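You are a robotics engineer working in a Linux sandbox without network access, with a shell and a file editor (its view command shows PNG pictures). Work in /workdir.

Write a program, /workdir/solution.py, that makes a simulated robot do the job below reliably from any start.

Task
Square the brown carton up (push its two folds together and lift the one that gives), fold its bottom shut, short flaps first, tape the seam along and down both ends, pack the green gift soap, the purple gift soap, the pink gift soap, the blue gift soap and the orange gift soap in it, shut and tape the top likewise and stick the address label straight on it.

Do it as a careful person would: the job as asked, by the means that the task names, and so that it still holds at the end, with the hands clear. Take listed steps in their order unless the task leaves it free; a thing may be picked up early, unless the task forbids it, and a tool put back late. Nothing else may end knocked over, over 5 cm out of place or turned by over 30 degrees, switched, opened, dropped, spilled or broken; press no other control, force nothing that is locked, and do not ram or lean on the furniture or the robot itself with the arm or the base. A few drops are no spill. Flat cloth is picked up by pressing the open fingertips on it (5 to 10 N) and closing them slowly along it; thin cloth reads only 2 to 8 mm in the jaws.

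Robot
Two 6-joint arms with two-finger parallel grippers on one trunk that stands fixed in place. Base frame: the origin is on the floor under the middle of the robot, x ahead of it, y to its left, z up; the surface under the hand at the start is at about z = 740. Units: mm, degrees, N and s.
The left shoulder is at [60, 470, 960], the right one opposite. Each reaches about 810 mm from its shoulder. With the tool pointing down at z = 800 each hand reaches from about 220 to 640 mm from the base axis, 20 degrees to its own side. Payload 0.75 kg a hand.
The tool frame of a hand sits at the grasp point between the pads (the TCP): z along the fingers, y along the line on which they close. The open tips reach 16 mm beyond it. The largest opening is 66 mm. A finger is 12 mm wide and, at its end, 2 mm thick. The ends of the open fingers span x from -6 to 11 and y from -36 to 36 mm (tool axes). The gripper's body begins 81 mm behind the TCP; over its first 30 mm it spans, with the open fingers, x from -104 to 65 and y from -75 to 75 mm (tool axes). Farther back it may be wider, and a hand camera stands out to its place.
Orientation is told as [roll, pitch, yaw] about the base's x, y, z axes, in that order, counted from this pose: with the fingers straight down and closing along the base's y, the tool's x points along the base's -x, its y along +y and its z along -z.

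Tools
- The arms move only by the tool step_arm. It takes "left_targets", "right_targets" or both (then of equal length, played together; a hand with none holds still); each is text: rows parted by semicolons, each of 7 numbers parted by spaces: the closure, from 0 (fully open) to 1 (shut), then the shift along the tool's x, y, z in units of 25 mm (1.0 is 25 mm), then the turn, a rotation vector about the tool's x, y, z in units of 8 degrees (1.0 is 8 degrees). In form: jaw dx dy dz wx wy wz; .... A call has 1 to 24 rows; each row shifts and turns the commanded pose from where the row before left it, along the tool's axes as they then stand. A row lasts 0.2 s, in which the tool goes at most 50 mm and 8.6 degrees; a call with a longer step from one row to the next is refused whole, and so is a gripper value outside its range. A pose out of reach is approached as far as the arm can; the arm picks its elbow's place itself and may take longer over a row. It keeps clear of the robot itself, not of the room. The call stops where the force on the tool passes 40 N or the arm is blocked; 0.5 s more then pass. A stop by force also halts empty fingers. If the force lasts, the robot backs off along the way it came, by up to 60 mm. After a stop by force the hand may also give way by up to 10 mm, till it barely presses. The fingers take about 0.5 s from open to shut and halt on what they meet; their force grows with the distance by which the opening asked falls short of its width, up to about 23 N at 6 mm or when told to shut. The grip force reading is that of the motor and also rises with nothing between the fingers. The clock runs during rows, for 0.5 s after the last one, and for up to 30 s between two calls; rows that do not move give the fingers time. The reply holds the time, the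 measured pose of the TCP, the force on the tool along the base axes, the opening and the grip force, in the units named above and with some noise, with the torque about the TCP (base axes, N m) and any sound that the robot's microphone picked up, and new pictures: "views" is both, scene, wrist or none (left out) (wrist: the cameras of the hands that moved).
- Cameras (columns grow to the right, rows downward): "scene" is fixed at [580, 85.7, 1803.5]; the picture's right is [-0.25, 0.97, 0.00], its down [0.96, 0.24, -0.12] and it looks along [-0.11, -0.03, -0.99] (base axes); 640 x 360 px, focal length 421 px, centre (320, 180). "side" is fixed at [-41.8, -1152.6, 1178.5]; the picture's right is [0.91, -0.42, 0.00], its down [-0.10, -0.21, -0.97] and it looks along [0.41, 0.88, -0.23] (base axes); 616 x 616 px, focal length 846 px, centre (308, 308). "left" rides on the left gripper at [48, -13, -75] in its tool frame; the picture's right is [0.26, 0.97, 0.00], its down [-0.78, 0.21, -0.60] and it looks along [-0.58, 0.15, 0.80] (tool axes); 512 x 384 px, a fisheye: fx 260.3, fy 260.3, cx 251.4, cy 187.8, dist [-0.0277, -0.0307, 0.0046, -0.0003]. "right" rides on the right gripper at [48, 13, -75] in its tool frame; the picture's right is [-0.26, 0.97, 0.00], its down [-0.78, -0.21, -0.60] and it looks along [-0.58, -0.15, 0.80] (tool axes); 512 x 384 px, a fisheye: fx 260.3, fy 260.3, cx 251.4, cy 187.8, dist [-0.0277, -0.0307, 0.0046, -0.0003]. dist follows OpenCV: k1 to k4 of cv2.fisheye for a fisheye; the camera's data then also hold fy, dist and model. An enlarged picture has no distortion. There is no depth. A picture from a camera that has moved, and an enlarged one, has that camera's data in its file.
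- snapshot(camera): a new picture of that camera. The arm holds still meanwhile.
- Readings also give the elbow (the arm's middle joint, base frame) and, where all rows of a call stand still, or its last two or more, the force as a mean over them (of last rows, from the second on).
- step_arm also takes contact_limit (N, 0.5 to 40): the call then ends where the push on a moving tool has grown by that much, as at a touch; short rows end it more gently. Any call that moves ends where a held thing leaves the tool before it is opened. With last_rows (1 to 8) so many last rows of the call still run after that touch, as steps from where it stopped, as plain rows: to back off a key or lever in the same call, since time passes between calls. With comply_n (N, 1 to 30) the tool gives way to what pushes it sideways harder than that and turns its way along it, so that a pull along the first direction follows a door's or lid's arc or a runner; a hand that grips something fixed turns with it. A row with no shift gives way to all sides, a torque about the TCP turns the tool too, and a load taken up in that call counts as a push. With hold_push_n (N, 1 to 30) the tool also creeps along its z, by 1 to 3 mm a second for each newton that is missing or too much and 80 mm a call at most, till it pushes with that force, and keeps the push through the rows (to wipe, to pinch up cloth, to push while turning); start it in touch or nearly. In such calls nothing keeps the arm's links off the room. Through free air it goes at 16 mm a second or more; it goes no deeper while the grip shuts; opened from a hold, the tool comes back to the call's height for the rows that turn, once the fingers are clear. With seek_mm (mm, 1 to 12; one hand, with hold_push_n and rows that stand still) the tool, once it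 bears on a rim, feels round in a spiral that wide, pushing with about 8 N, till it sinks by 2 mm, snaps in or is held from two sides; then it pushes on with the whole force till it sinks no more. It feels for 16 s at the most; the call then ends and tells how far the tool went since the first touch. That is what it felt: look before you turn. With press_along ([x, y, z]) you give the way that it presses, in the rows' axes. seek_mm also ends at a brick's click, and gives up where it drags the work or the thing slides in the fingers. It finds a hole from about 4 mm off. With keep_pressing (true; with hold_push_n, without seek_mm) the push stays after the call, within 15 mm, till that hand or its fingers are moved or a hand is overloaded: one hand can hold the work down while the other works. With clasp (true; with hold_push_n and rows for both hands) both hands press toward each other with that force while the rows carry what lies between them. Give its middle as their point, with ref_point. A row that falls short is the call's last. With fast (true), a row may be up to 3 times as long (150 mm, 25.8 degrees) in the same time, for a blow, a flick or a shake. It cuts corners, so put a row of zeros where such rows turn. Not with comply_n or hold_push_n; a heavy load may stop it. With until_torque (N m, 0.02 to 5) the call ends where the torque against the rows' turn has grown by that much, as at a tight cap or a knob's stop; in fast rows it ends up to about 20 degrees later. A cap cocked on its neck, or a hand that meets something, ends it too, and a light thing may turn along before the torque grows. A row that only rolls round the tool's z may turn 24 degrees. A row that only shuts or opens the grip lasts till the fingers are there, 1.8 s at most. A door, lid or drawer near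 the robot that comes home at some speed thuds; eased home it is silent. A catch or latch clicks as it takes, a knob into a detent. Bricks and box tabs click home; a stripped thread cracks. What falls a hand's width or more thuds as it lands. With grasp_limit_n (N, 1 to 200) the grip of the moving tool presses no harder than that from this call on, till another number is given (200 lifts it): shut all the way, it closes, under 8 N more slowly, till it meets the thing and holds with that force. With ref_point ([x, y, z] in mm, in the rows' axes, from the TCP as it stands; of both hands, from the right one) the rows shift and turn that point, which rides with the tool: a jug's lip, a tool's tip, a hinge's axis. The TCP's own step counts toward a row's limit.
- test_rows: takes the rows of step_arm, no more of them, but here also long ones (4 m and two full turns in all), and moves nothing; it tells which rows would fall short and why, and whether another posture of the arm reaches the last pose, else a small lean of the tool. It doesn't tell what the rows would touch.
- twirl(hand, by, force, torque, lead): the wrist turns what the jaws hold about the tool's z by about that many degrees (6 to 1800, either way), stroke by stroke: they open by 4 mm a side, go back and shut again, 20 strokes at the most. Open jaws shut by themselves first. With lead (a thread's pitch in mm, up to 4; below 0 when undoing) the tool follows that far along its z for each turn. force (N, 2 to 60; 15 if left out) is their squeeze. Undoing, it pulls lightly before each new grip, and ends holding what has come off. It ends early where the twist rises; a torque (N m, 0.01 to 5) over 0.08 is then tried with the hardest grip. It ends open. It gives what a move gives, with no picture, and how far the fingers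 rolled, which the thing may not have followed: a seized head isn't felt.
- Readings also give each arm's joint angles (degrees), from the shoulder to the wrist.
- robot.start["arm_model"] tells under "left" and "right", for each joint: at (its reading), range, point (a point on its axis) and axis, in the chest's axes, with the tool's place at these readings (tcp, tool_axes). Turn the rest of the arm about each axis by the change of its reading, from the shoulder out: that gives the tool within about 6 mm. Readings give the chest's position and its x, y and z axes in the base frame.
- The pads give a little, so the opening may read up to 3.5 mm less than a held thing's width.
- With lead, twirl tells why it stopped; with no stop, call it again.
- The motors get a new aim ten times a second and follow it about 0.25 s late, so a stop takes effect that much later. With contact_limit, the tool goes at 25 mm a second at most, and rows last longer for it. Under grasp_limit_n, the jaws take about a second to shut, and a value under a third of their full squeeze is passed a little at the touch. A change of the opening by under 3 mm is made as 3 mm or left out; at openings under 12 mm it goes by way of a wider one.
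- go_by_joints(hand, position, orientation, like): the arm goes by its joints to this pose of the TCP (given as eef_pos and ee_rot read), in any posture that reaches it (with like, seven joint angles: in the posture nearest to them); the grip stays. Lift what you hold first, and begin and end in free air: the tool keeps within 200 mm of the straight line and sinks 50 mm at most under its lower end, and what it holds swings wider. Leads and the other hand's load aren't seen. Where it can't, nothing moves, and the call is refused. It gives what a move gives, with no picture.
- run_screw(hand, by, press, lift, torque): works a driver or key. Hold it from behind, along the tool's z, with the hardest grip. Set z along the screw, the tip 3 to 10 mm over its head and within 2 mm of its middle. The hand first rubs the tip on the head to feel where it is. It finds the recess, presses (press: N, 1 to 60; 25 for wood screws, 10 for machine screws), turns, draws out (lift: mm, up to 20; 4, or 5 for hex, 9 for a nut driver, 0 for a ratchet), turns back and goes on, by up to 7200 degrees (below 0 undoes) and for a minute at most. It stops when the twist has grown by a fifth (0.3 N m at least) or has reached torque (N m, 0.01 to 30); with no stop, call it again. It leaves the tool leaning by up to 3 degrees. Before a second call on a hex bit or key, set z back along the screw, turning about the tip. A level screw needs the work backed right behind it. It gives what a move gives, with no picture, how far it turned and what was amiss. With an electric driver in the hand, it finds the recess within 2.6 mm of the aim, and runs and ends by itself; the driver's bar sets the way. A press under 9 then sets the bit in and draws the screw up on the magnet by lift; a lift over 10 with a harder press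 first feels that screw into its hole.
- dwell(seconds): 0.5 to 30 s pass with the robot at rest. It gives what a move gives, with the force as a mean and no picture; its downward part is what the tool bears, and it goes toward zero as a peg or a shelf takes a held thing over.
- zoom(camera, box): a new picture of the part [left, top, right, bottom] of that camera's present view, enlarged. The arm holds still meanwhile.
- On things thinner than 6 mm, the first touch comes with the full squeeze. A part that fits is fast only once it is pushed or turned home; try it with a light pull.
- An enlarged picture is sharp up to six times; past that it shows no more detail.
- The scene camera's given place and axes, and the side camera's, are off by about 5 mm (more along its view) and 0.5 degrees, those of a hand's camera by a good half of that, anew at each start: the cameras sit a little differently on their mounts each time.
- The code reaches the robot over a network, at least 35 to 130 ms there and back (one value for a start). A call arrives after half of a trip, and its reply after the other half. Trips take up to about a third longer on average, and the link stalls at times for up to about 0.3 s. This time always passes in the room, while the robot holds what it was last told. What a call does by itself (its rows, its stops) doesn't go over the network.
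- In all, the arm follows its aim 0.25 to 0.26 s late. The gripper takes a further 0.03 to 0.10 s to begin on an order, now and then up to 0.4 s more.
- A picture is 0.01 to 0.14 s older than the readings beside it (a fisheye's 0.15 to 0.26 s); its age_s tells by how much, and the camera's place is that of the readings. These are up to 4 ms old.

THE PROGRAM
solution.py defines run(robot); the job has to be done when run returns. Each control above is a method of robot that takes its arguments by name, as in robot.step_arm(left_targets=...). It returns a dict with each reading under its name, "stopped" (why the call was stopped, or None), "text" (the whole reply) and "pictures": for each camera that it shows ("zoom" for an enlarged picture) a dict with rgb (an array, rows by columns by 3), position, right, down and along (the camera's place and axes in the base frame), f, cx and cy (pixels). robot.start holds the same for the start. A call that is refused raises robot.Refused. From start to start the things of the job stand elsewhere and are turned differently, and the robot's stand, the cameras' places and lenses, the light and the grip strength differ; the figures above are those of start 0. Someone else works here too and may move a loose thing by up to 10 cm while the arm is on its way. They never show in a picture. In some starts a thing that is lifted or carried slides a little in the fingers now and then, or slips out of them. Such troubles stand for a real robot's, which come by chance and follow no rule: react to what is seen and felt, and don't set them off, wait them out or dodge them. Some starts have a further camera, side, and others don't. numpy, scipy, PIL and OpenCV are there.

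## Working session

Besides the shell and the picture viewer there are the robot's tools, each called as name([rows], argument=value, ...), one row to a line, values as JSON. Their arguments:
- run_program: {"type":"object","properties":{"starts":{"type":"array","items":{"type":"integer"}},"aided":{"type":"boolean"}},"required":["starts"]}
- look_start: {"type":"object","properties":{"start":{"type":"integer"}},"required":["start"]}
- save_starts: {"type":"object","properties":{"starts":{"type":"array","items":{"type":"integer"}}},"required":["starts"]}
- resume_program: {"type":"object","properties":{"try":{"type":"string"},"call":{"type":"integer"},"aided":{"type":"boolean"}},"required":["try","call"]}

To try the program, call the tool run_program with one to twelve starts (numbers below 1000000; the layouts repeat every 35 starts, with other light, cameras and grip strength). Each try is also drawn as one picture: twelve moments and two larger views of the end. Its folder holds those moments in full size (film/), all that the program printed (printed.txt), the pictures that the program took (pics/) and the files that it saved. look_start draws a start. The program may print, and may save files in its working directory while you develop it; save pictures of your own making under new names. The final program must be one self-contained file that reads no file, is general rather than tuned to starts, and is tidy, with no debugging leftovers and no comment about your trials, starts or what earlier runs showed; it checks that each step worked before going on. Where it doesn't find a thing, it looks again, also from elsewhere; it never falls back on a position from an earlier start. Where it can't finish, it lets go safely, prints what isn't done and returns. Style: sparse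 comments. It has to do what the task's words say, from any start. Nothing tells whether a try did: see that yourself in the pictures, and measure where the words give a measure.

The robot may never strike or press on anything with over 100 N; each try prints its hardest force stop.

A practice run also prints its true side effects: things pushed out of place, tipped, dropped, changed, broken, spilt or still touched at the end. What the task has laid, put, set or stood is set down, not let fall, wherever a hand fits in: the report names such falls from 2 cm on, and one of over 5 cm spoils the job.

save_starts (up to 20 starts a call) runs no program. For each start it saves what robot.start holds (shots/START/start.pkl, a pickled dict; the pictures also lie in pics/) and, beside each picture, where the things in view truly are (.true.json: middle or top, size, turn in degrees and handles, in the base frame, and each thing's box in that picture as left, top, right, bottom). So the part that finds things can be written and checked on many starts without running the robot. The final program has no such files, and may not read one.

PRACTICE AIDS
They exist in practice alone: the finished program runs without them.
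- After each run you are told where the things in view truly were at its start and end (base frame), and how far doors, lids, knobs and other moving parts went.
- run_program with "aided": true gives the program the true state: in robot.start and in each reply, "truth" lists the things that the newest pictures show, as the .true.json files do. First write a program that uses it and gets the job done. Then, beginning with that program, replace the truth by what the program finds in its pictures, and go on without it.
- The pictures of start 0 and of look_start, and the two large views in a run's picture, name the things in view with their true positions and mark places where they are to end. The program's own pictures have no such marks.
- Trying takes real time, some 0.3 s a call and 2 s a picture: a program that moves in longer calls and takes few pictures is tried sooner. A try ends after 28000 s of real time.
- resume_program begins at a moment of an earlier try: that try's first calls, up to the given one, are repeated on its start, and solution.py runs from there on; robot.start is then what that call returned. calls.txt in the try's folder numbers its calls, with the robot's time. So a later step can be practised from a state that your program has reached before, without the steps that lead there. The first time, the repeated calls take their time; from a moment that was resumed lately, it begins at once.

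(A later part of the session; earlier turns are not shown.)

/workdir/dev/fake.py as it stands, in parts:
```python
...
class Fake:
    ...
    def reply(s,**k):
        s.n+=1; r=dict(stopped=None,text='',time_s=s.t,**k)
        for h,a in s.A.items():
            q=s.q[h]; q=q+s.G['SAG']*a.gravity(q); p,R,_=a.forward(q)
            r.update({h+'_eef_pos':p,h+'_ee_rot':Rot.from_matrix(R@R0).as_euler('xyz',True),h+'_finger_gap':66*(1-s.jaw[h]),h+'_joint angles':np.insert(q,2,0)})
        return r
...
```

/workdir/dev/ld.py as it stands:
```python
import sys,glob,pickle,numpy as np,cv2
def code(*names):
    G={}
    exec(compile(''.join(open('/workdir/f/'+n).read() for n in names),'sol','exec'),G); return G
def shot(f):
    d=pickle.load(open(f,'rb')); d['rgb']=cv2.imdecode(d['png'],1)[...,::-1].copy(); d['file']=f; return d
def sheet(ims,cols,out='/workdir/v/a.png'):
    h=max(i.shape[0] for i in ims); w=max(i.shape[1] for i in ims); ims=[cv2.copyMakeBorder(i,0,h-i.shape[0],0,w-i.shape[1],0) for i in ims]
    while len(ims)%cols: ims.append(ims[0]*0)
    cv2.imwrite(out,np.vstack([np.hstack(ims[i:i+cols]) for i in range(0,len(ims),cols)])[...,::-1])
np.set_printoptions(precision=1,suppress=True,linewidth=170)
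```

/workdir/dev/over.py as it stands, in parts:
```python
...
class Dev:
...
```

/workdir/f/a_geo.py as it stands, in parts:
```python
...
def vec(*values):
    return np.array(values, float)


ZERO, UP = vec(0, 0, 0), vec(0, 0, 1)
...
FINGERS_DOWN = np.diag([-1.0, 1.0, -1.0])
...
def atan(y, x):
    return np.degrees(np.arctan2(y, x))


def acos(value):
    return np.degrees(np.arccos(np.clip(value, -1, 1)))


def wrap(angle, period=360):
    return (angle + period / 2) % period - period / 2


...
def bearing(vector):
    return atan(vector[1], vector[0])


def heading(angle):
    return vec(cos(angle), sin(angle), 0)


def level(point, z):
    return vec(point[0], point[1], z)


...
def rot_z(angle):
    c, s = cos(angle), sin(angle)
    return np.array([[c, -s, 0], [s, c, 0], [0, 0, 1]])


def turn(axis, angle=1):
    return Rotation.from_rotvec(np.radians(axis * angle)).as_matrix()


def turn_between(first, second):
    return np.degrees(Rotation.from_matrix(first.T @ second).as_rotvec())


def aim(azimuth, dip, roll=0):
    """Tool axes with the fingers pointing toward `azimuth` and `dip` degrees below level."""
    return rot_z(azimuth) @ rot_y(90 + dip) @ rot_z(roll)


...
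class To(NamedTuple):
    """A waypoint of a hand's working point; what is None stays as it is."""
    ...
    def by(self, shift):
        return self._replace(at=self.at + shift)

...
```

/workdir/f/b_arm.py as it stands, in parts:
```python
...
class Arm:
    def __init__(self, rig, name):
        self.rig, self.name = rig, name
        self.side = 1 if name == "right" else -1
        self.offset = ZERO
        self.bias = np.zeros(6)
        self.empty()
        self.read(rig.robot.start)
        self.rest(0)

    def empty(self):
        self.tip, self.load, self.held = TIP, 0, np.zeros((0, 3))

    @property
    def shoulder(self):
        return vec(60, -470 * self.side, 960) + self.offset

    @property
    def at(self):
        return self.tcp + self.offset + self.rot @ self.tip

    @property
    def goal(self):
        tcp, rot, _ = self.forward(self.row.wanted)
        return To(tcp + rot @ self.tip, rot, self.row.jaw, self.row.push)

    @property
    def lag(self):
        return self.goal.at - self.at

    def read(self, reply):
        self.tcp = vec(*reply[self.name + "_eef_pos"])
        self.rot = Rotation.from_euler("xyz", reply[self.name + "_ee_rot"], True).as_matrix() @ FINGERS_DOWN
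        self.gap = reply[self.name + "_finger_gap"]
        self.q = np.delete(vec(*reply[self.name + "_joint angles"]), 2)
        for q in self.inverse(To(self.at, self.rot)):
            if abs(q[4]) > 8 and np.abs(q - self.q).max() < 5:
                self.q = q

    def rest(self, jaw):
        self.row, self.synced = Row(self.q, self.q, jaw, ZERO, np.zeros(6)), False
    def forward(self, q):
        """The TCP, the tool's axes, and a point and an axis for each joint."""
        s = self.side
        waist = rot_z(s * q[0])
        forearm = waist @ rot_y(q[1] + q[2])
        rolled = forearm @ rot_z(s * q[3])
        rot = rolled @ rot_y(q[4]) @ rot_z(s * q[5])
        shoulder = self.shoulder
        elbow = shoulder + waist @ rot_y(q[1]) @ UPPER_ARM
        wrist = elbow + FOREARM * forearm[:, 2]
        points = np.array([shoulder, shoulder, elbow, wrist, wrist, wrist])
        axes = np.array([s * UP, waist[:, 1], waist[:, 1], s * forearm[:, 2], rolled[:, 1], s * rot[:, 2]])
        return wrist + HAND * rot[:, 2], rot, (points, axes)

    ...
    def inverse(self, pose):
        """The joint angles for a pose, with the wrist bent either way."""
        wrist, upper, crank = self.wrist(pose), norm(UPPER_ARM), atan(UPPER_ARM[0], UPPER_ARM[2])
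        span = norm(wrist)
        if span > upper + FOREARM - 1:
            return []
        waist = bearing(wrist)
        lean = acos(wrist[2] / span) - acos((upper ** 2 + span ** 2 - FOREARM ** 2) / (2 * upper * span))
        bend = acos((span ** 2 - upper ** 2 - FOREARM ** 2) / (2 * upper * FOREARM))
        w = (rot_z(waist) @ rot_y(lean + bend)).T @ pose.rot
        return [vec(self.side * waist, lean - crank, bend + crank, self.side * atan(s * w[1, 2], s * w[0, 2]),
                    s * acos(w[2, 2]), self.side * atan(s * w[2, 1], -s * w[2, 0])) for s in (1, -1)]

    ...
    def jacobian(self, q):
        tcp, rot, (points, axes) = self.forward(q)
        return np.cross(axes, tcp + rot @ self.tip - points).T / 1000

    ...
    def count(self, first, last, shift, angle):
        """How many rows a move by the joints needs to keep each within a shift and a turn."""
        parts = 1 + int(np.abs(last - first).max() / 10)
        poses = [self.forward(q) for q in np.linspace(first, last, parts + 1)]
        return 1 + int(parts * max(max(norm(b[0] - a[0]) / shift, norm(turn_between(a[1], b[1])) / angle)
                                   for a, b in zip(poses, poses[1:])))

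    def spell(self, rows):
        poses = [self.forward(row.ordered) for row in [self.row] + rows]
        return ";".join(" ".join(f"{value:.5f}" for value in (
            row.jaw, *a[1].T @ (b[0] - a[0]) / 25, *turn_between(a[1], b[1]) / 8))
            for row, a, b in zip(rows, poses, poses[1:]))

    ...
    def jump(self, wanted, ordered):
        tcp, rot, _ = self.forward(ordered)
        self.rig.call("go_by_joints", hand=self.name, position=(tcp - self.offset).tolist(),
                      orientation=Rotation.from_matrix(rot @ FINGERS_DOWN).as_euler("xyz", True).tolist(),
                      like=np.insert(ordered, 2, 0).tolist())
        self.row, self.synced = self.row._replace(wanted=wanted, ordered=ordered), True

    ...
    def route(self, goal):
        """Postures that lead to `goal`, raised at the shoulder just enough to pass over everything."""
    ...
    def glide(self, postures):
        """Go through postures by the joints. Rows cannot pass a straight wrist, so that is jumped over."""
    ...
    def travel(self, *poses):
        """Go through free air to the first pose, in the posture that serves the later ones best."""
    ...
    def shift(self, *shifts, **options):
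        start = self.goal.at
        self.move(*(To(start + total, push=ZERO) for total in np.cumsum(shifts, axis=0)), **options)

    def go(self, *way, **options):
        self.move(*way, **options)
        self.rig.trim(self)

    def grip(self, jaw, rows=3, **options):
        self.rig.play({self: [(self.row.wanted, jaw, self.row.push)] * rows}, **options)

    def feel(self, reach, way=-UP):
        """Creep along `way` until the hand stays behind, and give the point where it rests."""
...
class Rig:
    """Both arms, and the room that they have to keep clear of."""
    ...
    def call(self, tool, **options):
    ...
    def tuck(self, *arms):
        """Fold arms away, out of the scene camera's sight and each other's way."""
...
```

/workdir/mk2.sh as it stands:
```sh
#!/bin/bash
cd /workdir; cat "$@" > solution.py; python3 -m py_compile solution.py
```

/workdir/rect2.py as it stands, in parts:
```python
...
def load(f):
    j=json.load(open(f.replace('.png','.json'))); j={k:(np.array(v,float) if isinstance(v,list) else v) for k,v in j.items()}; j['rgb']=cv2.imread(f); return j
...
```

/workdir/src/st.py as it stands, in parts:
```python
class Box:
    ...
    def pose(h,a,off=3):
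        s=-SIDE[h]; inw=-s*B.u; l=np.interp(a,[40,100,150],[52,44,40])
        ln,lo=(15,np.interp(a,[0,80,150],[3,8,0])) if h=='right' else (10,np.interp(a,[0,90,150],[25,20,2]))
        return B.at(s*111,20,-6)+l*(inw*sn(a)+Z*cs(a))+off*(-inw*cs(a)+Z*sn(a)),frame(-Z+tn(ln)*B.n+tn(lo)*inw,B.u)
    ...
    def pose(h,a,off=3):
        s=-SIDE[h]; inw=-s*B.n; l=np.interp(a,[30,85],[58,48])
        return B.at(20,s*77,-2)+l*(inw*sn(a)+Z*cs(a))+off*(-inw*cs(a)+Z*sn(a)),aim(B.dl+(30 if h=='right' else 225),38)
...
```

```bash
cd /workdir && python3 dev/lay.py; python3 -c "
import json
for t in json.load(open('shots/20/pics/000_scene.true.json'))['things']: print(t)
"
```

```text
 0 c  495   65 yaw  -90 xmin  374 xmax  616 ymin -195 ymax  175 | lab  435 -421 Y0 -225 | soap ymin  214 x  417  641 n5 room  439  
 1 c  351   13 yaw  -88 xmin  226 xmax  481 ymin -251 ymax  127 | lab  325 -515 Y0 -319 | soap ymin  141 x  442  634 n5 room  460  
 2 c  445   83 yaw -113 xmin  232 xmax  599 ymin -204 ymax  232 | lab  410 -429 Y0 -233 | soap ymin  272 x  395  631 n5 room  505  
 3 c  445   65 yaw  -90 xmin  324 xmax  566 ymin -195 ymax  175 | lab  362 -396 Y0 -200 | soap ymin  209 x  299  501 n5 room  409  
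 4 c  445  102 yaw -100 xmin  281 xmax  583 ymin -175 ymax  231 | lab  380 -380 Y0 -184 | soap ymin  308 x  305  535 n5 room  492  
 5 c  496   58 yaw -104 xmin  316 xmax  640 ymin -224 ymax  194 | lab  421 -417 Y0 -221 | soap ymin  233 x  358  607 n5 room  454  
 6 c  459    7 yaw  -76 xmin  315 xmax  639 ymin -275 ymax  143 | lab  417 -476 Y0 -280 | soap ymin  189 x  545  745 n5 room  469  
 7 c  411  112 yaw  -91 xmin  285 xmax  534 ymin -150 ymax  224 | lab  374 -345 Y0 -149 | soap ymin  273 x  331  527 n5 room  422  
 8 c  486   84 yaw  -88 xmin  361 xmax  616 ymin -180 ymax  198 | lab  390 -383 Y0 -187 | soap ymin  275 x  300  542 n5 room  462  
 9 c  451   45 yaw  -80 xmin  313 xmax  615 ymin -232 ymax  174 | lab  423 -426 Y0 -230 | soap ymin  226 x  418  609 n5 room  456  
10 c  452  -69 yaw  -92 xmin  324 xmax  577 ymin -333 ymax   45 | lab  366 -528 Y0 -332 | soap ymin  138 x  306  534 n5 room  470  
11 c  453   93 yaw  -80 xmin  315 xmax  617 ymin -184 ymax  222 | lab  446 -379 Y0 -183 | soap ymin  300 x  394  628 n5 room  483  
12 c  466  -22 yaw  -97 xmin  314 xmax  600 ymin -295 ymax  102 | lab  376 -502 Y0 -306 | soap ymin  150 x  313  558 n5 room  456  
13 c  408  -11 yaw  -96 xmin  259 xmax  540 ymin -283 ymax  112 | lab  368 -500 Y0 -304 | soap ymin  139 x  348  583 n5 room  443  
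14 c  474   97 yaw  -85 xmin  344 xmax  617 ymin -173 ymax  217 | lab  418 -384 Y0 -188 | soap ymin  274 x  372  584 n5 room  462  
15 c  406   13 yaw  -77 xmin  263 xmax  582 ymin -268 ymax  147 | lab  343 -479 Y0 -283 | soap ymin  193 x  391  633 n5 room  476  
16 c  411   90 yaw  -88 xmin  286 xmax  541 ymin -174 ymax  204 | lab  327 -374 Y0 -178 | soap ymin  281 x  286  516 n5 room  459  
17 c  477  109 yaw  -88 xmin  352 xmax  607 ymin -155 ymax  223 | lab  367 -367 Y0 -171 | soap ymin  283 x  318  563 n5 room  454  
18 c  345   71 yaw  -87 xmin  218 xmax  479 ymin -195 ymax  187 | lab  331 -425 Y0 -229 | soap ymin  248 x  363  589 n5 room  477  
19 c  474  137 yaw  -92 xmin  344 xmax  599 ymin -127 ymax  251 | lab  430 -325 Y0 -129 | soap ymin  317 x  377  609 n5 room  446  -1.0
20 c  478   74 yaw  -85 xmin  348 xmax  621 ymin -196 ymax  194 | lab  372 -438 Y0 -242 | soap ymin  255 x  409  646 n5 room  497  
21 c  414   74 yaw  -94 xmin  275 xmax  542 ymin -194 ymax  192 | lab  371 -405 Y0 -209 | soap ymin  227 x  359  599 n5 room  436  
22 c  441  105 yaw  -68 xmin  288 xmax  651 ymin -181 ymax  252 | lab  419 -387 Y0 -191 | soap ymin  300 x  499  745 n5 room  491  
23 c  462   94 yaw  -92 xmin  332 xmax  587 ymin -170 ymax  208 | lab  364 -383 Y0 -187 | soap ymin  264 x  309  550 n5 room  451  -1.0
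24 c  362   89 yaw  -76 xmin  218 xmax  542 ymin -193 ymax  225 | lab  318 -402 Y0 -206 | soap ymin  253 x  351  576 n5 room  459  
25 c  398  137 yaw  -85 xmin  268 xmax  541 ymin -133 ymax  257 | lab  331 -388 Y0 -192 | soap ymin  285 x  362  587 n5 room  477  
26 c  401  159 yaw  -66 xmin  246 xmax  617 ymin -128 ymax  309 | lab  365 -337 Y0 -141 | soap ymin  315 x  330  584 n5 room  456  
27 c  356  -56 yaw  -88 xmin  231 xmax  486 ymin -320 ymax   58 | lab  335 -521 Y0 -325 | soap ymin  147 x  265  499 n5 room  472  
28 c  466  -43 yaw -102 xmin  294 xmax  607 ymin -322 ymax   90 | lab  438 -535 Y0 -339 | soap ymin  130 x  403  648 n5 room  469  
29 c  423  -14 yaw  -90 xmin  302 xmax  544 ymin -274 ymax   96 | lab  318 -480 Y0 -284 | soap ymin  180 x  257  482 n5 room  464  
30 c  351   55 yaw -100 xmin  187 xmax  489 ymin -222 ymax  184 | lab  329 -418 Y0 -222 | soap ymin  248 x  279  528 n5 room  470  
31 c  412  133 yaw  -71 xmin  262 xmax  611 ymin -152 ymax  276 | lab  385 -371 Y0 -175 | soap ymin  295 x  523  716 n5 room  470  
32 c  394   62 yaw  -86 xmin  266 xmax  533 ymin -206 ymax  180 | lab  319 -400 Y0 -204 | soap ymin  212 x  261  464 n5 room  416  
33 c  475  168 yaw  -76 xmin  331 xmax  655 ymin -114 ymax  304 | lab  416 -311 Y0 -115 | soap ymin  338 x  382  578 n5 room  453  
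34 c  422   12 yaw  -82 xmin  287 xmax  578 ymin -262 ymax  138 | lab  365 -435 Y0 -239 | soap ymin  213 x  285  490 n5 room  452  
{'name': 'brown carton', 'centre': [478.0, 74.0, 742.0], 'size': [220.0, 91.0, 4.0], 'yaw': -85.0, 'tilt': 0, 'foot_top_z': [740.0, 743.0]}
{'name': 'green gift soap', 'centre': [615.0, 306.0, 764.0], 'size': [78.0, 50.0, 30.0], 'yaw': 100.0, 'tilt': 0, 'foot_top_z': [749.0, 779.0], 'box': [168, 121, 208, 154]}
{'name': 'brown carton inside', 'top': [438.0, 70.0, 818.0], 'size': [208.0, 138.0], 'yaw': -85.0}
{'name': 'purple gift soap', 'centre': [602.0, 415.0, 764.0], 'size': [78.0, 50.0, 30.0], 'yaw': 93.0, 'tilt': 0, 'foot_top_z': [749.0, 779.0], 'box': [124, 138, 163, 169]}
{'name': 'pink gift soap', 'centre': [531.0, 296.0, 764.0], 'size': [78.0, 50.0, 30.0], 'yaw': 95.0, 'tilt': 0, 'foot_top_z': [749.0, 779.0], 'box': [180, 153, 219, 185]}
{'name': 'blue gift soap', 'centre': [517.0, 405.0, 764.0], 'size': [78.0, 50.0, 30.0], 'yaw': 102.0, 'tilt': 0, 'foot_top_z': [749.0, 779.0], 'box': [133, 169, 175, 204]}
{'name': 'orange gift soap', 'centre': [440.0, 340.0, 764.0], 'size': [78.0, 50.0, 30.0], 'yaw': 99.0, 'tilt': 0, 'foot_top_z': [749.0, 779.0], 'box': [167, 194, 209, 228]}
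{'name': 'address label', 'centre': [372.0, -438.0, 824.0], 'size': [76.0, 114.0, 0.0], 'yaw': -89.0, 'tilt': 0, 'foot_top_z': [823.0, 825.0], 'box': [507, 117, 559, 169]}
{'name': 'brown carton back bottom flap', 'centre': [408.0, -83.0, 751.0], 'handles': [[381.0, -122.0, 751.0]], 'moves': 'turns', 'axis': [0.09, -1.0, 0.0], 'pivot': [446.0, -80.0, 751.0], 'now': 0.0, 'shut_open': [90.0, 0.0], 'box': [322, 168, 416, 209]}
{'name': 'brown carton right bottom flap', 'centre': [415.0, -118.0, 744.0], 'handles': [[383.0, -97.0, 744.0]], 'moves': 'turns', 'axis': [-0.09, 1.0, -0.03], 'pivot': [453.0, -114.0, 744.0], 'now': -0.0, 'shut_open': [90.0, 0.0]}
{'name': 'brown carton front bottom flap', 'centre': [394.0, 66.0, 742.0], 'handles': [[361.0, 99.0, 742.0]], 'moves': 'turns', 'axis': [-0.09, 1.0, 0.0], 'pivot': [432.0, 69.0, 742.0], 'now': 0.0, 'shut_open': [90.0, 0.0], 'box': [272, 180, 360, 232]}
{'name': 'brown carton back wall', 'centre': [491.0, -76.0, 751.0], 'moves': 'turns', 'axis': [-1.0, -0.09, 0.0], 'pivot': [501.0, -185.0, 749.0], 'now': 178.0, 'shut_open': [90.0, 0.0], 'box': [307, 127, 367, 180]}
{'name': 'brown carton left bottom flap', 'centre': [395.0, 101.0, 748.0], 'handles': [[367.0, 75.0, 749.0]], 'moves': 'turns', 'axis': [0.09, -1.0, 0.03], 'pivot': [433.0, 105.0, 748.0], 'now': 0.0, 'shut_open': [90.0, 0.0], 'box': [261, 179, 331, 231]}
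{'name': 'brown carton right wall', 'centre': [495.0, -111.0, 744.0], 'moves': 'turns', 'axis': [-1.0, -0.09, 0.0], 'pivot': [488.0, -36.0, 743.0], 'now': 2.0, 'shut_open': [90.0, 0.0]}
{'name': 'soap board', 'centre': [524.0, 351.0, 744.0], 'size': [220.0, 260.0, 9.0], 'yaw': 97.0, 'tilt': 0, 'foot_top_z': [740.0, 749.0], 'box': [119, 116, 242, 249]}
{'name': 'brown carton left wall', 'centre': [474.0, 109.0, 748.0], 'moves': 'turns', 'axis': [-1.0, -0.09, 0.0], 'pivot': [481.0, 34.0, 749.0], 'now': 2.0, 'shut_open': [90.0, 0.0], 'box': [248, 146, 320, 201]}
```

```bash
cd /workdir && cat dev/x1.py; python3 -c "
import sys; sys.path.insert(0,'dev')
from ld import *
for f in sorted(glob.glob('runs/104_start13/shot/*.pkl'))[:5]:
    d=shot(f); print(f,d['rgb'].shape,d['f'],d['cx'],d['cy'],d['position'],d['along'],[k for k in d if k not in('rgb','png')])
ims=[]
for s in (30,5,13,22):
    ims+=[shot(f)['rgb'] for f in sorted(glob.glob(f'runs/104_start{s}/shot/*.pkl'))[:1]]
sheet(ims,2)
"; grep -n "zoom" runs/103_start20/calls.txt | head -3
```

```text
def zoom(rig,cams,cam,X,size):
    p=cams[cam]; Hh,W=p['rgb'].shape[:2]
    d=np.array(X)-p['position']; z=d@p['along']; c=vec(p['cx']+p['f']*(d@p['right'])/z,p['cy']+p['f']*(d@p['down'])/z)
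    hh=min(size*p['f']/z/2,Hh/2); w=hh*W/Hh
    c=np.clip(c,[w,hh],[W-w,Hh-hh])
    return rig.call('zoom',camera=cam,box=[int(c[0]-w),int(c[1]-hh),int(c[0]+w),int(c[1]+hh)])['pictures']['zoom']
def run(robot):
    rig=Rig(robot); cams=robot.start['pictures']; L,R=rig.arms; log=[]
    for a in rig.arms: a.jump(a.q,a.q)
    rig.tuck(); rig.call('snapshot',camera='scene')
    for X,s in ((vec(430,0,745),440),(vec(440,-400,780),330),(vec(480,350,770),380)): zoom(rig,cams,'scene',X,s)
    T=Dev.truth; w=T['brown carton']; c=vec(*w['centre']); e=heading(w['yaw']); P=level(c+e*60,790); P[0]=min(P[0],430); print(P)
    for a in rig.arms:
        s=a.side; az=bearing(P-a.shoulder)
        for k,(da,el,ro) in enumerate([(25,20,0),(-25,42,0),(35,50,0),(0,70,0),(0,85,0),(20,35,90)]):
            p=To(P+UP*(25 if el<30 or ro else 0),aim(az+da*s,el,ro),1)
            try: a.travel(p.by(UP*40),p,p.by(-UP*40))
            except Trouble as t: print(t); continue
            a.go(p); rec=dict(arm=a.name,at=a.at,rot=a.rot,q=a.q,n=Dev.n+1)
            zoom(rig,cams,'scene',a.at+UP*20,200)
            if 'side' in cams: zoom(rig,cams,'side',a.at,160)
            if el>40:
                a.go(To(level(P,765))); rec['touch']=a.feel(30); a.shift(UP*40)
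            print(Dev.n,a.name,da,el,ro,rec['at']-p.at,rec.get('touch'),a.q); log.append(rec)
        if s<0:
            a.travel(To(vec(400,c[1],800),aim(-10,47,90)),To(vec(400,c[1],744),aim(-10,47,90))); qs=a.track([To(vec(x,c[1],744),aim(-10,47,90)) for x in range(400,270,-6)],a.q)
            r=rig.call('test_rows',left_targets=a.spell([Row(q,q,1,ZERO,0) for q in qs])); print(r['text'][:420])
        rig.tuck(a)
    _pk.dump(log,open('log.pkl','wb')); print(Dev.t,_tm.time()-Dev.t0)
19:19 22.4 s zoom
27:27 30.9 s zoom
31:31 35.4 s zoomTraceback (most recent call last):
  File "<string>", line 9, in <module>
    sheet(ims,2)
    ~~~~~^^^^^^^
  File "/workdir/dev/ld.py", line 8, in sheet
    h=max(i.shape[0] for i in ims); w=max(i.shape[1] for i in ims); ims=[cv2.copyMakeBorder(i,0,h-i.shape[0],0,w-i.shape[1],0) for i in ims]
ValueError: max() iterable argument is empty
```

View /workdir/v/a.png

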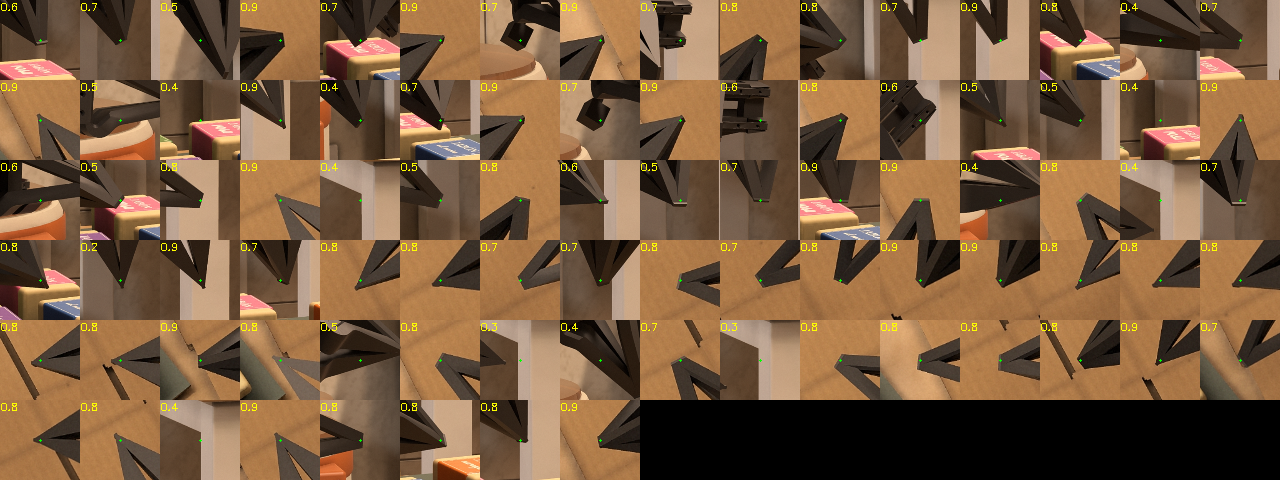

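```bash
cd /workdir && ls runs/104_start13/pics | head -20; cat runs/104_start13/pics/*zoom.json | head -c 700; python3 -c "
import sys; sys.path.insert(0,'dev')
from ld import *
ims=[]
for s in (30,5,13,22):
    ims+=[cv2.imread(f)[...,::-1] for f in sorted(glob.glob(f'runs/104_start{s}/pics/*scene.png'))[1:2]]
sheet(ims,2)
"
```

```text
000_left.json
000_left.png
000_right.json
000_right.png
000_scene.json
000_scene.png
000_side.json
000_side.png
005_scene.json
005_scene.png
006_zoom.json
006_zoom.png
007_zoom.json
007_zoom.png
008_zoom.json
008_zoom.png
015_zoom.json
015_zoom.png
016_zoom.json
016_zoom.png
{"position": [189.9, 135.3, 1775.5], "right": [-0.5558, -0.8313, 0.0], "down": [-0.8047, 0.5379, -0.2512], "along": [0.2089, -0.1396, -0.9679], "f": 870.9, "cx": 338.8, "cy": 187.1, "age_s": 0.103}{"position": [189.9, 135.3, 1775.5], "right": [-0.5558, -0.8313, 0.0], "down": [-0.8047, 0.5379, -0.2512], "along": [0.2089, -0.1396, -0.9679], "f": 1189.7, "cx": -12.7, "cy": 443.6, "age_s": 0.07}{"position": [189.9, 135.3, 1775.5], "right": [-0.5558, -0.8313, 0.0], "down": [-0.8047, 0.5379, -0.2512], "along": [0.2089, -0.1396, -0.9679], "f": 951.4, "cx": 642.6, "cy": 54.1, "age_s": 0.093}{"position": [189.9, 135.3, 1775.5], "right": [-0.5558, -0.8313, 0.0], "down": [-0.8047, 0.5379, -0.2512], "al
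```

View /workdir/v/a.png

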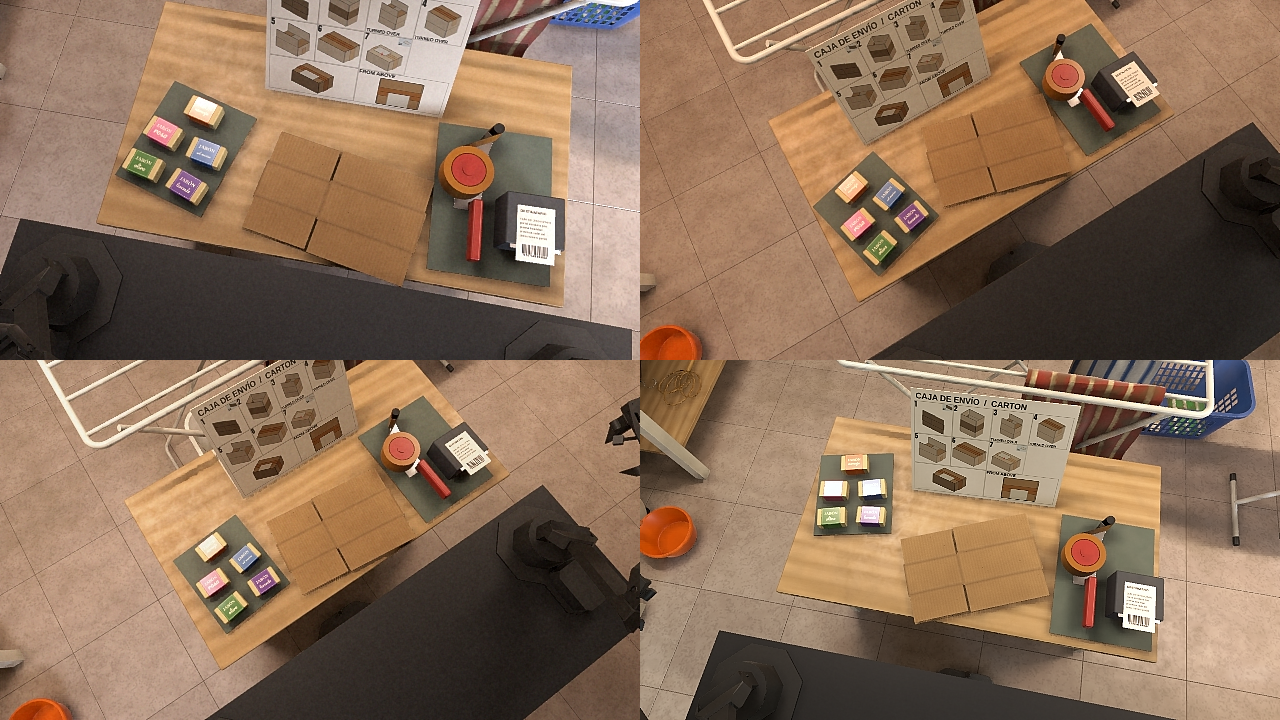

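```bash
cd /workdir && python3 - <<'E'
s=open('f/b_arm.py').read()
s=s.replace('''        self.side = 1 if name == "right" else -1
        self.offset = ZERO
        self.bias = np.zeros(6)
''','''        self.side = 1 if name == "right" else -1
        self.shoulder = vec(60, -470 * self.side, 960)
        self.zero = np.zeros(6)     # how far the joints truly stand from their readings
        self.bias = np.zeros(6)
''')
s=s.replace('''    @property
    def shoulder(self):
        return vec(60, -470 * self.side, 960) + self.offset

    @property
    def at(self):
        return self.tcp + self.offset + self.rot @ self.tip

    @property
    def goal(self):
        tcp, rot, _ = self.forward(self.row.wanted)
        return To(tcp + rot @ self.tip, rot, self.row.jaw, self.row.push)
''','''    def pose(self, q):
        tcp, rot, _ = self.forward(q)
        return To(tcp + rot @ self.tip, rot, self.row.jaw, self.row.push)

    @property
    def at(self):
        return self.pose(self.q).at

    @property
    def rot(self):
        return self.pose(self.q).rot

    @property
    def goal(self):
        return self.pose(self.row.wanted)
''')
s=s.replace('''        self.tcp = vec(*reply[self.name + "_eef_pos"])
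        self.rot = Rotation.from_euler("xyz", reply[self.name + "_ee_rot"], True).as_matrix() @ FINGERS_DOWN
        self.gap = reply[self.name + "_finger_gap"]
        self.q = np.delete(vec(*reply[self.name + "_joint angles"]), 2)
        for q in self.inverse(To(self.at, self.rot)):
            if abs(q[4]) > 8 and np.abs(q - self.q).max() < 5:
                self.q = q
''','''        rot = Rotation.from_euler("xyz", reply[self.name + "_ee_rot"], True).as_matrix() @ FINGERS_DOWN
        self.gap = reply[self.name + "_finger_gap"]
        self.q = np.delete(vec(*reply[self.name + "_joint angles"]), 2)
        for q in self.inverse(To(reply[self.name + "_eef_pos"] + rot @ self.tip, rot)):
            finer = wrap(q + self.zero)
            if abs(finer[4]) > 8 and np.abs(finer - self.q).max() < 5:
                self.q = finer
''')
s=s.replace('''        s = self.side
        waist = rot_z(s * q[0])''','''        s, q = self.side, q + self.zero
        waist = rot_z(s * q[0])''')
s=s.replace('''        return [vec(self.side * waist, lean - crank, bend + crank, self.side * atan(s * w[1, 2], s * w[0, 2]),
                    s * acos(w[2, 2]), self.side * atan(s * w[2, 1], -s * w[2, 0])) for s in (1, -1)]''','''        return [wrap(vec(self.side * waist, lean - crank, bend + crank, self.side * atan(s * w[1, 2], s * w[0, 2]),
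                         s * acos(w[2, 2]), self.side * atan(s * w[2, 1], -s * w[2, 0])) - self.zero) for s in (1, -1)]''')
s=s.replace('''        tcp, rot, (points, axes) = self.forward(q)
        return np.cross(axes, tcp + rot @ self.tip - points).T / 1000''','''        tcp, rot, (points, axes) = self.forward(q)
        return np.cross(axes, tcp + rot @ self.tip - points).T / 1000''')
s=s.replace("poses = [self.forward(q) for q in np.linspace(first, last, parts + 1)]","poses = [self.forward(q - self.zero) for q in np.linspace(first, last, parts + 1)]")
s=s.replace("poses = [self.forward(row.ordered) for row in [self.row] + rows]","poses = [self.forward(row.ordered - self.zero) for row in [self.row] + rows]")
s=s.replace('''        tcp, rot, _ = self.forward(ordered)
        self.rig.call("go_by_joints", hand=self.name, position=(tcp - self.offset).tolist(),''','''        tcp, rot, _ = self.forward(ordered - self.zero)
        self.rig.call("go_by_joints", hand=self.name, position=tcp.tolist(),''')
open('f/b_arm.py','w').write(s)
E
grep -n offset f/b_arm.py; cd dev; python3 - <<'E'
from ld import *
G=code('a_geo.py','b_arm.py'); globals().update(G)
class Rg:
    class robot: start=pickle.load(open('/workdir/shots/20/start.pkl','rb'))
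a=Arm(Rg,'right')
for q in [[67,51,69,-72,81,73], [76,47,87,-99,52,85] ,[76,47,87,81,-52,-5], [61,42,98,26,-32,27], [41,58,64,-102,-71,18] , [41,58,64,78,71,-162], [29,35,101,-81,-53,47] ,[29,35,101,99,53,-133]]:
    p=a.pose(vec(*q)); z=p.rot[:,2]; az=bearing(z); el=-np.degrees(np.arcsin(z[2])); r=turn_between(aim(az,el),p.rot)[2]
    print(q,p.at,'rel az %.0f el %.0f roll %.0f'%(az-bearing(p.at-a.shoulder),el,r))
E
```

```text
[67, 51, 69, -72, 81, 73] [452.4 -64.  878.3] rel az -70 el 20 roll -46
[76, 47, 87, -99, 52, 85] [365.7  62.  839.2] rel az -40 el 20 roll -46
[76, 47, 87, 81, -52, -5] [365.7  62.  839.2] rel az -40 el 20 roll 44
[61, 42, 98, 26, -32, 27] [411.4  60.6 838.9] rel az -10 el 20 roll 44
[41, 58, 64, -102, -71, 18] [365.1  59.6 835.9] rel az 60 el 20 roll -44
[41, 58, 64, 78, 71, -162] [365.1  59.6 835.9] rel az 60 el 20 roll -44
[29, 35, 101, -81, -53, 47] [449.1 -59.8 880.9] rel az 40 el 20 roll 0
[29, 35, 101, 99, 53, -133] [449.1 -59.8 880.9] rel az 40 el 20 roll 0
```

```bash
cd /workdir && cat > f/c_pic.py <<'E'
# ---------------------------------------------------------------------------------------- pictures

class Picture:
    def __init__(self, data, error=np.zeros(6)):
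        self.rgb = np.asarray(data["rgb"])
        self.place = vec(*data["position"]) + error[:3]
        self.axes = np.array([data[name] for name in ("right", "down", "along")], float) @ turn(error[3:]).T
        self.focal, self.centre = data["f"], vec(data["cx"], data["cy"])

    def pixel(self, points):
        local = (points - self.place) @ self.axes.T
        return self.centre + self.focal * local[..., :2] / local[..., 2:]

    def scale(self, point):
        """Pixels to the millimetre."""
        return self.focal / ((point - self.place) @ self.axes[2])

    def point(self, pixels, z):
        rays = (pixels - self.centre) / self.focal @ self.axes[:2] + self.axes[2]
        return self.place + rays * (z - self.place[2]) / rays[..., 2:]


def polygon(corners, shape):
    mask = np.zeros(shape, np.uint8)
    cv2.fillConvexPoly(mask, cv2.convexHull(np.round(corners * 16).astype(np.int32)), 255, cv2.LINE_AA, 4)
    return mask.astype(np.float32) / 255


class Eye:
    """The scene camera. It is tied to the arms by the fingertips that it has seen and what they have touched."""

    SPREAD = np.r_[[6] * 3, [.5] * 3, [1.3, .4, .4, 3, 1.7, 3] * 2]
    SHOWN = ((67, 51, 69, -72, 81, 73), (76, 47, 87, -99, 52, 85), (61, 42, 98, 26, -32, 27),
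             (41, 58, 64, -102, -71, 18), (29, 35, 101, -81, -53, 47))

    def __init__(self, rig):
        self.rig, self.error = rig, np.zeros(6)
        self.whole = rig.robot.start["pictures"]["scene"]
        self.sights, self.touches = [], []

    def overview(self):
        return Picture(self.rig.call("snapshot", camera="scene")["pictures"]["scene"], self.error)

    def zoom(self, point, span):
        whole = Picture(self.whole, self.error)
        size = vec(*whole.rgb.shape[1::-1])
        half = size / 2 * min(span * whole.scale(point) / size[1], 1)
        middle = np.clip(whole.pixel(point), half, size - half)
        box = [int(value) for value in (*middle - half, *middle + half)]
        return self.rig.call("zoom", camera="scene", box=box)["pictures"]["zoom"]

    def close_up(self, point, span):
        return Picture(self.zoom(point, span), self.error)

    def show(self, arm, q):
        arm.row = arm.row._replace(jaw=0)
        arm.glide(arm.route(vec(*q)))
        arm.grip(0, rows=1)
        data = self.zoom(arm.at, 190)
        pixels = find_fingertips(Picture(data, self.error), *arm.forward(arm.q)[:2])
        if pixels is not None:
            self.sights.append((arm, arm.q, data, pixels))
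            self.refit()

    def touched(self, arm, z):
        self.touches.append((arm, arm.q, arm.tip, z))
        self.refit()

    def refit(self):
        def misfit(errors):
            self.error, self.rig.left.zero, self.rig.right.zero = np.split(errors * self.SPREAD, 3)
            misses = []
            for arm, q, data, pixels in self.sights:
                tcp, rot, _ = arm.forward(q)
                picture = Picture(data, self.error)
                first, second = (picture.pixel(tcp + OPEN_TIPS @ rot.T) - pixels) / picture.scale(tcp)
                misses += [*(first + second) / 2, *(first - second)]
            for arm, q, tip, z in self.touches:
                tcp, rot, _ = arm.forward(q)
                misses.append(((tcp + rot @ tip)[2] - z) / 1.3)
            return np.r_[errors, 2.5 * np.arcsinh(np.array(misses) / 2.5)]

        return misfit(least_squares(misfit, np.zeros(18)).x)[18:]


OPEN_TIPS = np.array([(2.7, -34, 13.3), (2.7, 34, 13.3)])


def find_fingertips(picture, tcp, rot):
    """The pixels of the open fingers' two tips, dark against wood or card."""
    scale = picture.scale(tcp)
    half, span, play = (int(mm * scale) for mm in (30, 45, 4))
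    warmth = picture.rgb @ np.float32([1, 0, -.8])
    places, matches = picture.pixel(tcp + OPEN_TIPS @ rot.T), []
    for side, tip, place in zip((-1, 1), OPEN_TIPS, places):
        def finger(length, grow):
            sections = ((grow, 5, -1, 1), (-length, 5 + .35 * length, .07 * length - 1, .48 * length + 1))
            corners = [(a * (x + grow), side * y, z) for z, x, inside, outside in sections
                       for a in (-1, 1) for y in (inside - grow, outside + grow)]
            return polygon(picture.pixel(tcp + (tip + corners) @ rot.T) - place + half, (2 * half + 1,) * 2)

        inner, outer = finger(16, 0), finger(16, 3) * (1 - finger(40, 0))
        patch = cv2.getRectSubPix(warmth, (2 * (half + span) + 1,) * 2, tuple(place))
        low, high = np.percentile(patch, [3, 80])
        behind = np.clip((patch - low) / (high - low) * 4 - 1.5, 0, 1).astype(np.float32)
        matches.append(cv2.matchTemplate(behind, outer / outer.sum() - inner / inner.sum(), cv2.TM_CCORR))
    both = sum(cv2.dilate(match, np.ones((2 * play + 1,) * 2)) for match in matches)
    near = polygon(cv2.minMaxLoc(both)[3] + (play + 1) * vec((-1, -1), (-1, 1), (1, -1), (1, 1)), both.shape)
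    peaks = [cv2.minMaxLoc(match * near) for match in matches]
    if min(peak[1] for peak in peaks) > .55:
        return places + np.array([peak[3] for peak in peaks]) - span


E
cat > dev/x3.py <<'E'
def run(robot):
    rig=Rig(robot); eye=Eye(rig); L,R=rig.arms
    for a in rig.arms: a.jump(a.q,a.q)
    rig.tuck(); Dev.tag='over'; eye.overview(); T=Dev.truth
    w=T['brown carton']; c=vec(*w['centre']); e=heading(w['yaw'])
    Dev.tag='flat'; eye.close_up(c+e*75,460)
    Dev.tag='gun'; eye.close_up(vec(*T['address label']['centre'])+vec(70,70,-30),380)
    Dev.tag='soap'; eye.close_up(vec(*T['soap board']['centre']),360)
    for a in rig.arms:
        for q in Eye.SHOWN:
            Dev.tag='tips'; Dev.meta=a; 
            a.row=a.row._replace(jaw=0); a.glide(a.route(vec(*q))); a.grip(0,rows=1); Dev.meta=dict(arm=a.name,q=a.q)
            data=eye.zoom(a.at,190); px=find_fingertips(Picture(data,eye.error),*a.forward(a.q)[:2])
            if px is not None: eye.sights.append((a,a.q,data,px)); r=eye.refit()
        log=[]
        for el,da in ((70,0),(47,25),(47,-25)):
            P=level(c+e*(150 if a is R else -30),775); P[0]=min(P[0],430); p=To(P,aim(bearing(P-a.shoulder)+da*a.side,el),1)
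            a.travel(p.by(UP*20),p,p.by(-UP*30)); a.go(p.by(-UP*8)); X=a.feel(30); log.append((a.q,X)); a.shift(UP*40)
        print(a.name,len(eye.sights),'zero',a.zero,'touch',[round(x[2],1) for _,x in log]); _pk.dump(log,open(a.name+'.pkl','wb'))
        rig.tuck(a)
    print('cam',eye.error,'res',np.abs(r).mean().round(2),np.abs(r).max().round(1),Dev.t)
E
./mk2.sh f/a_geo.py f/b_arm.py f/c_pic.py dev/over.py dev/x3.py
```

```text
(no output)
```

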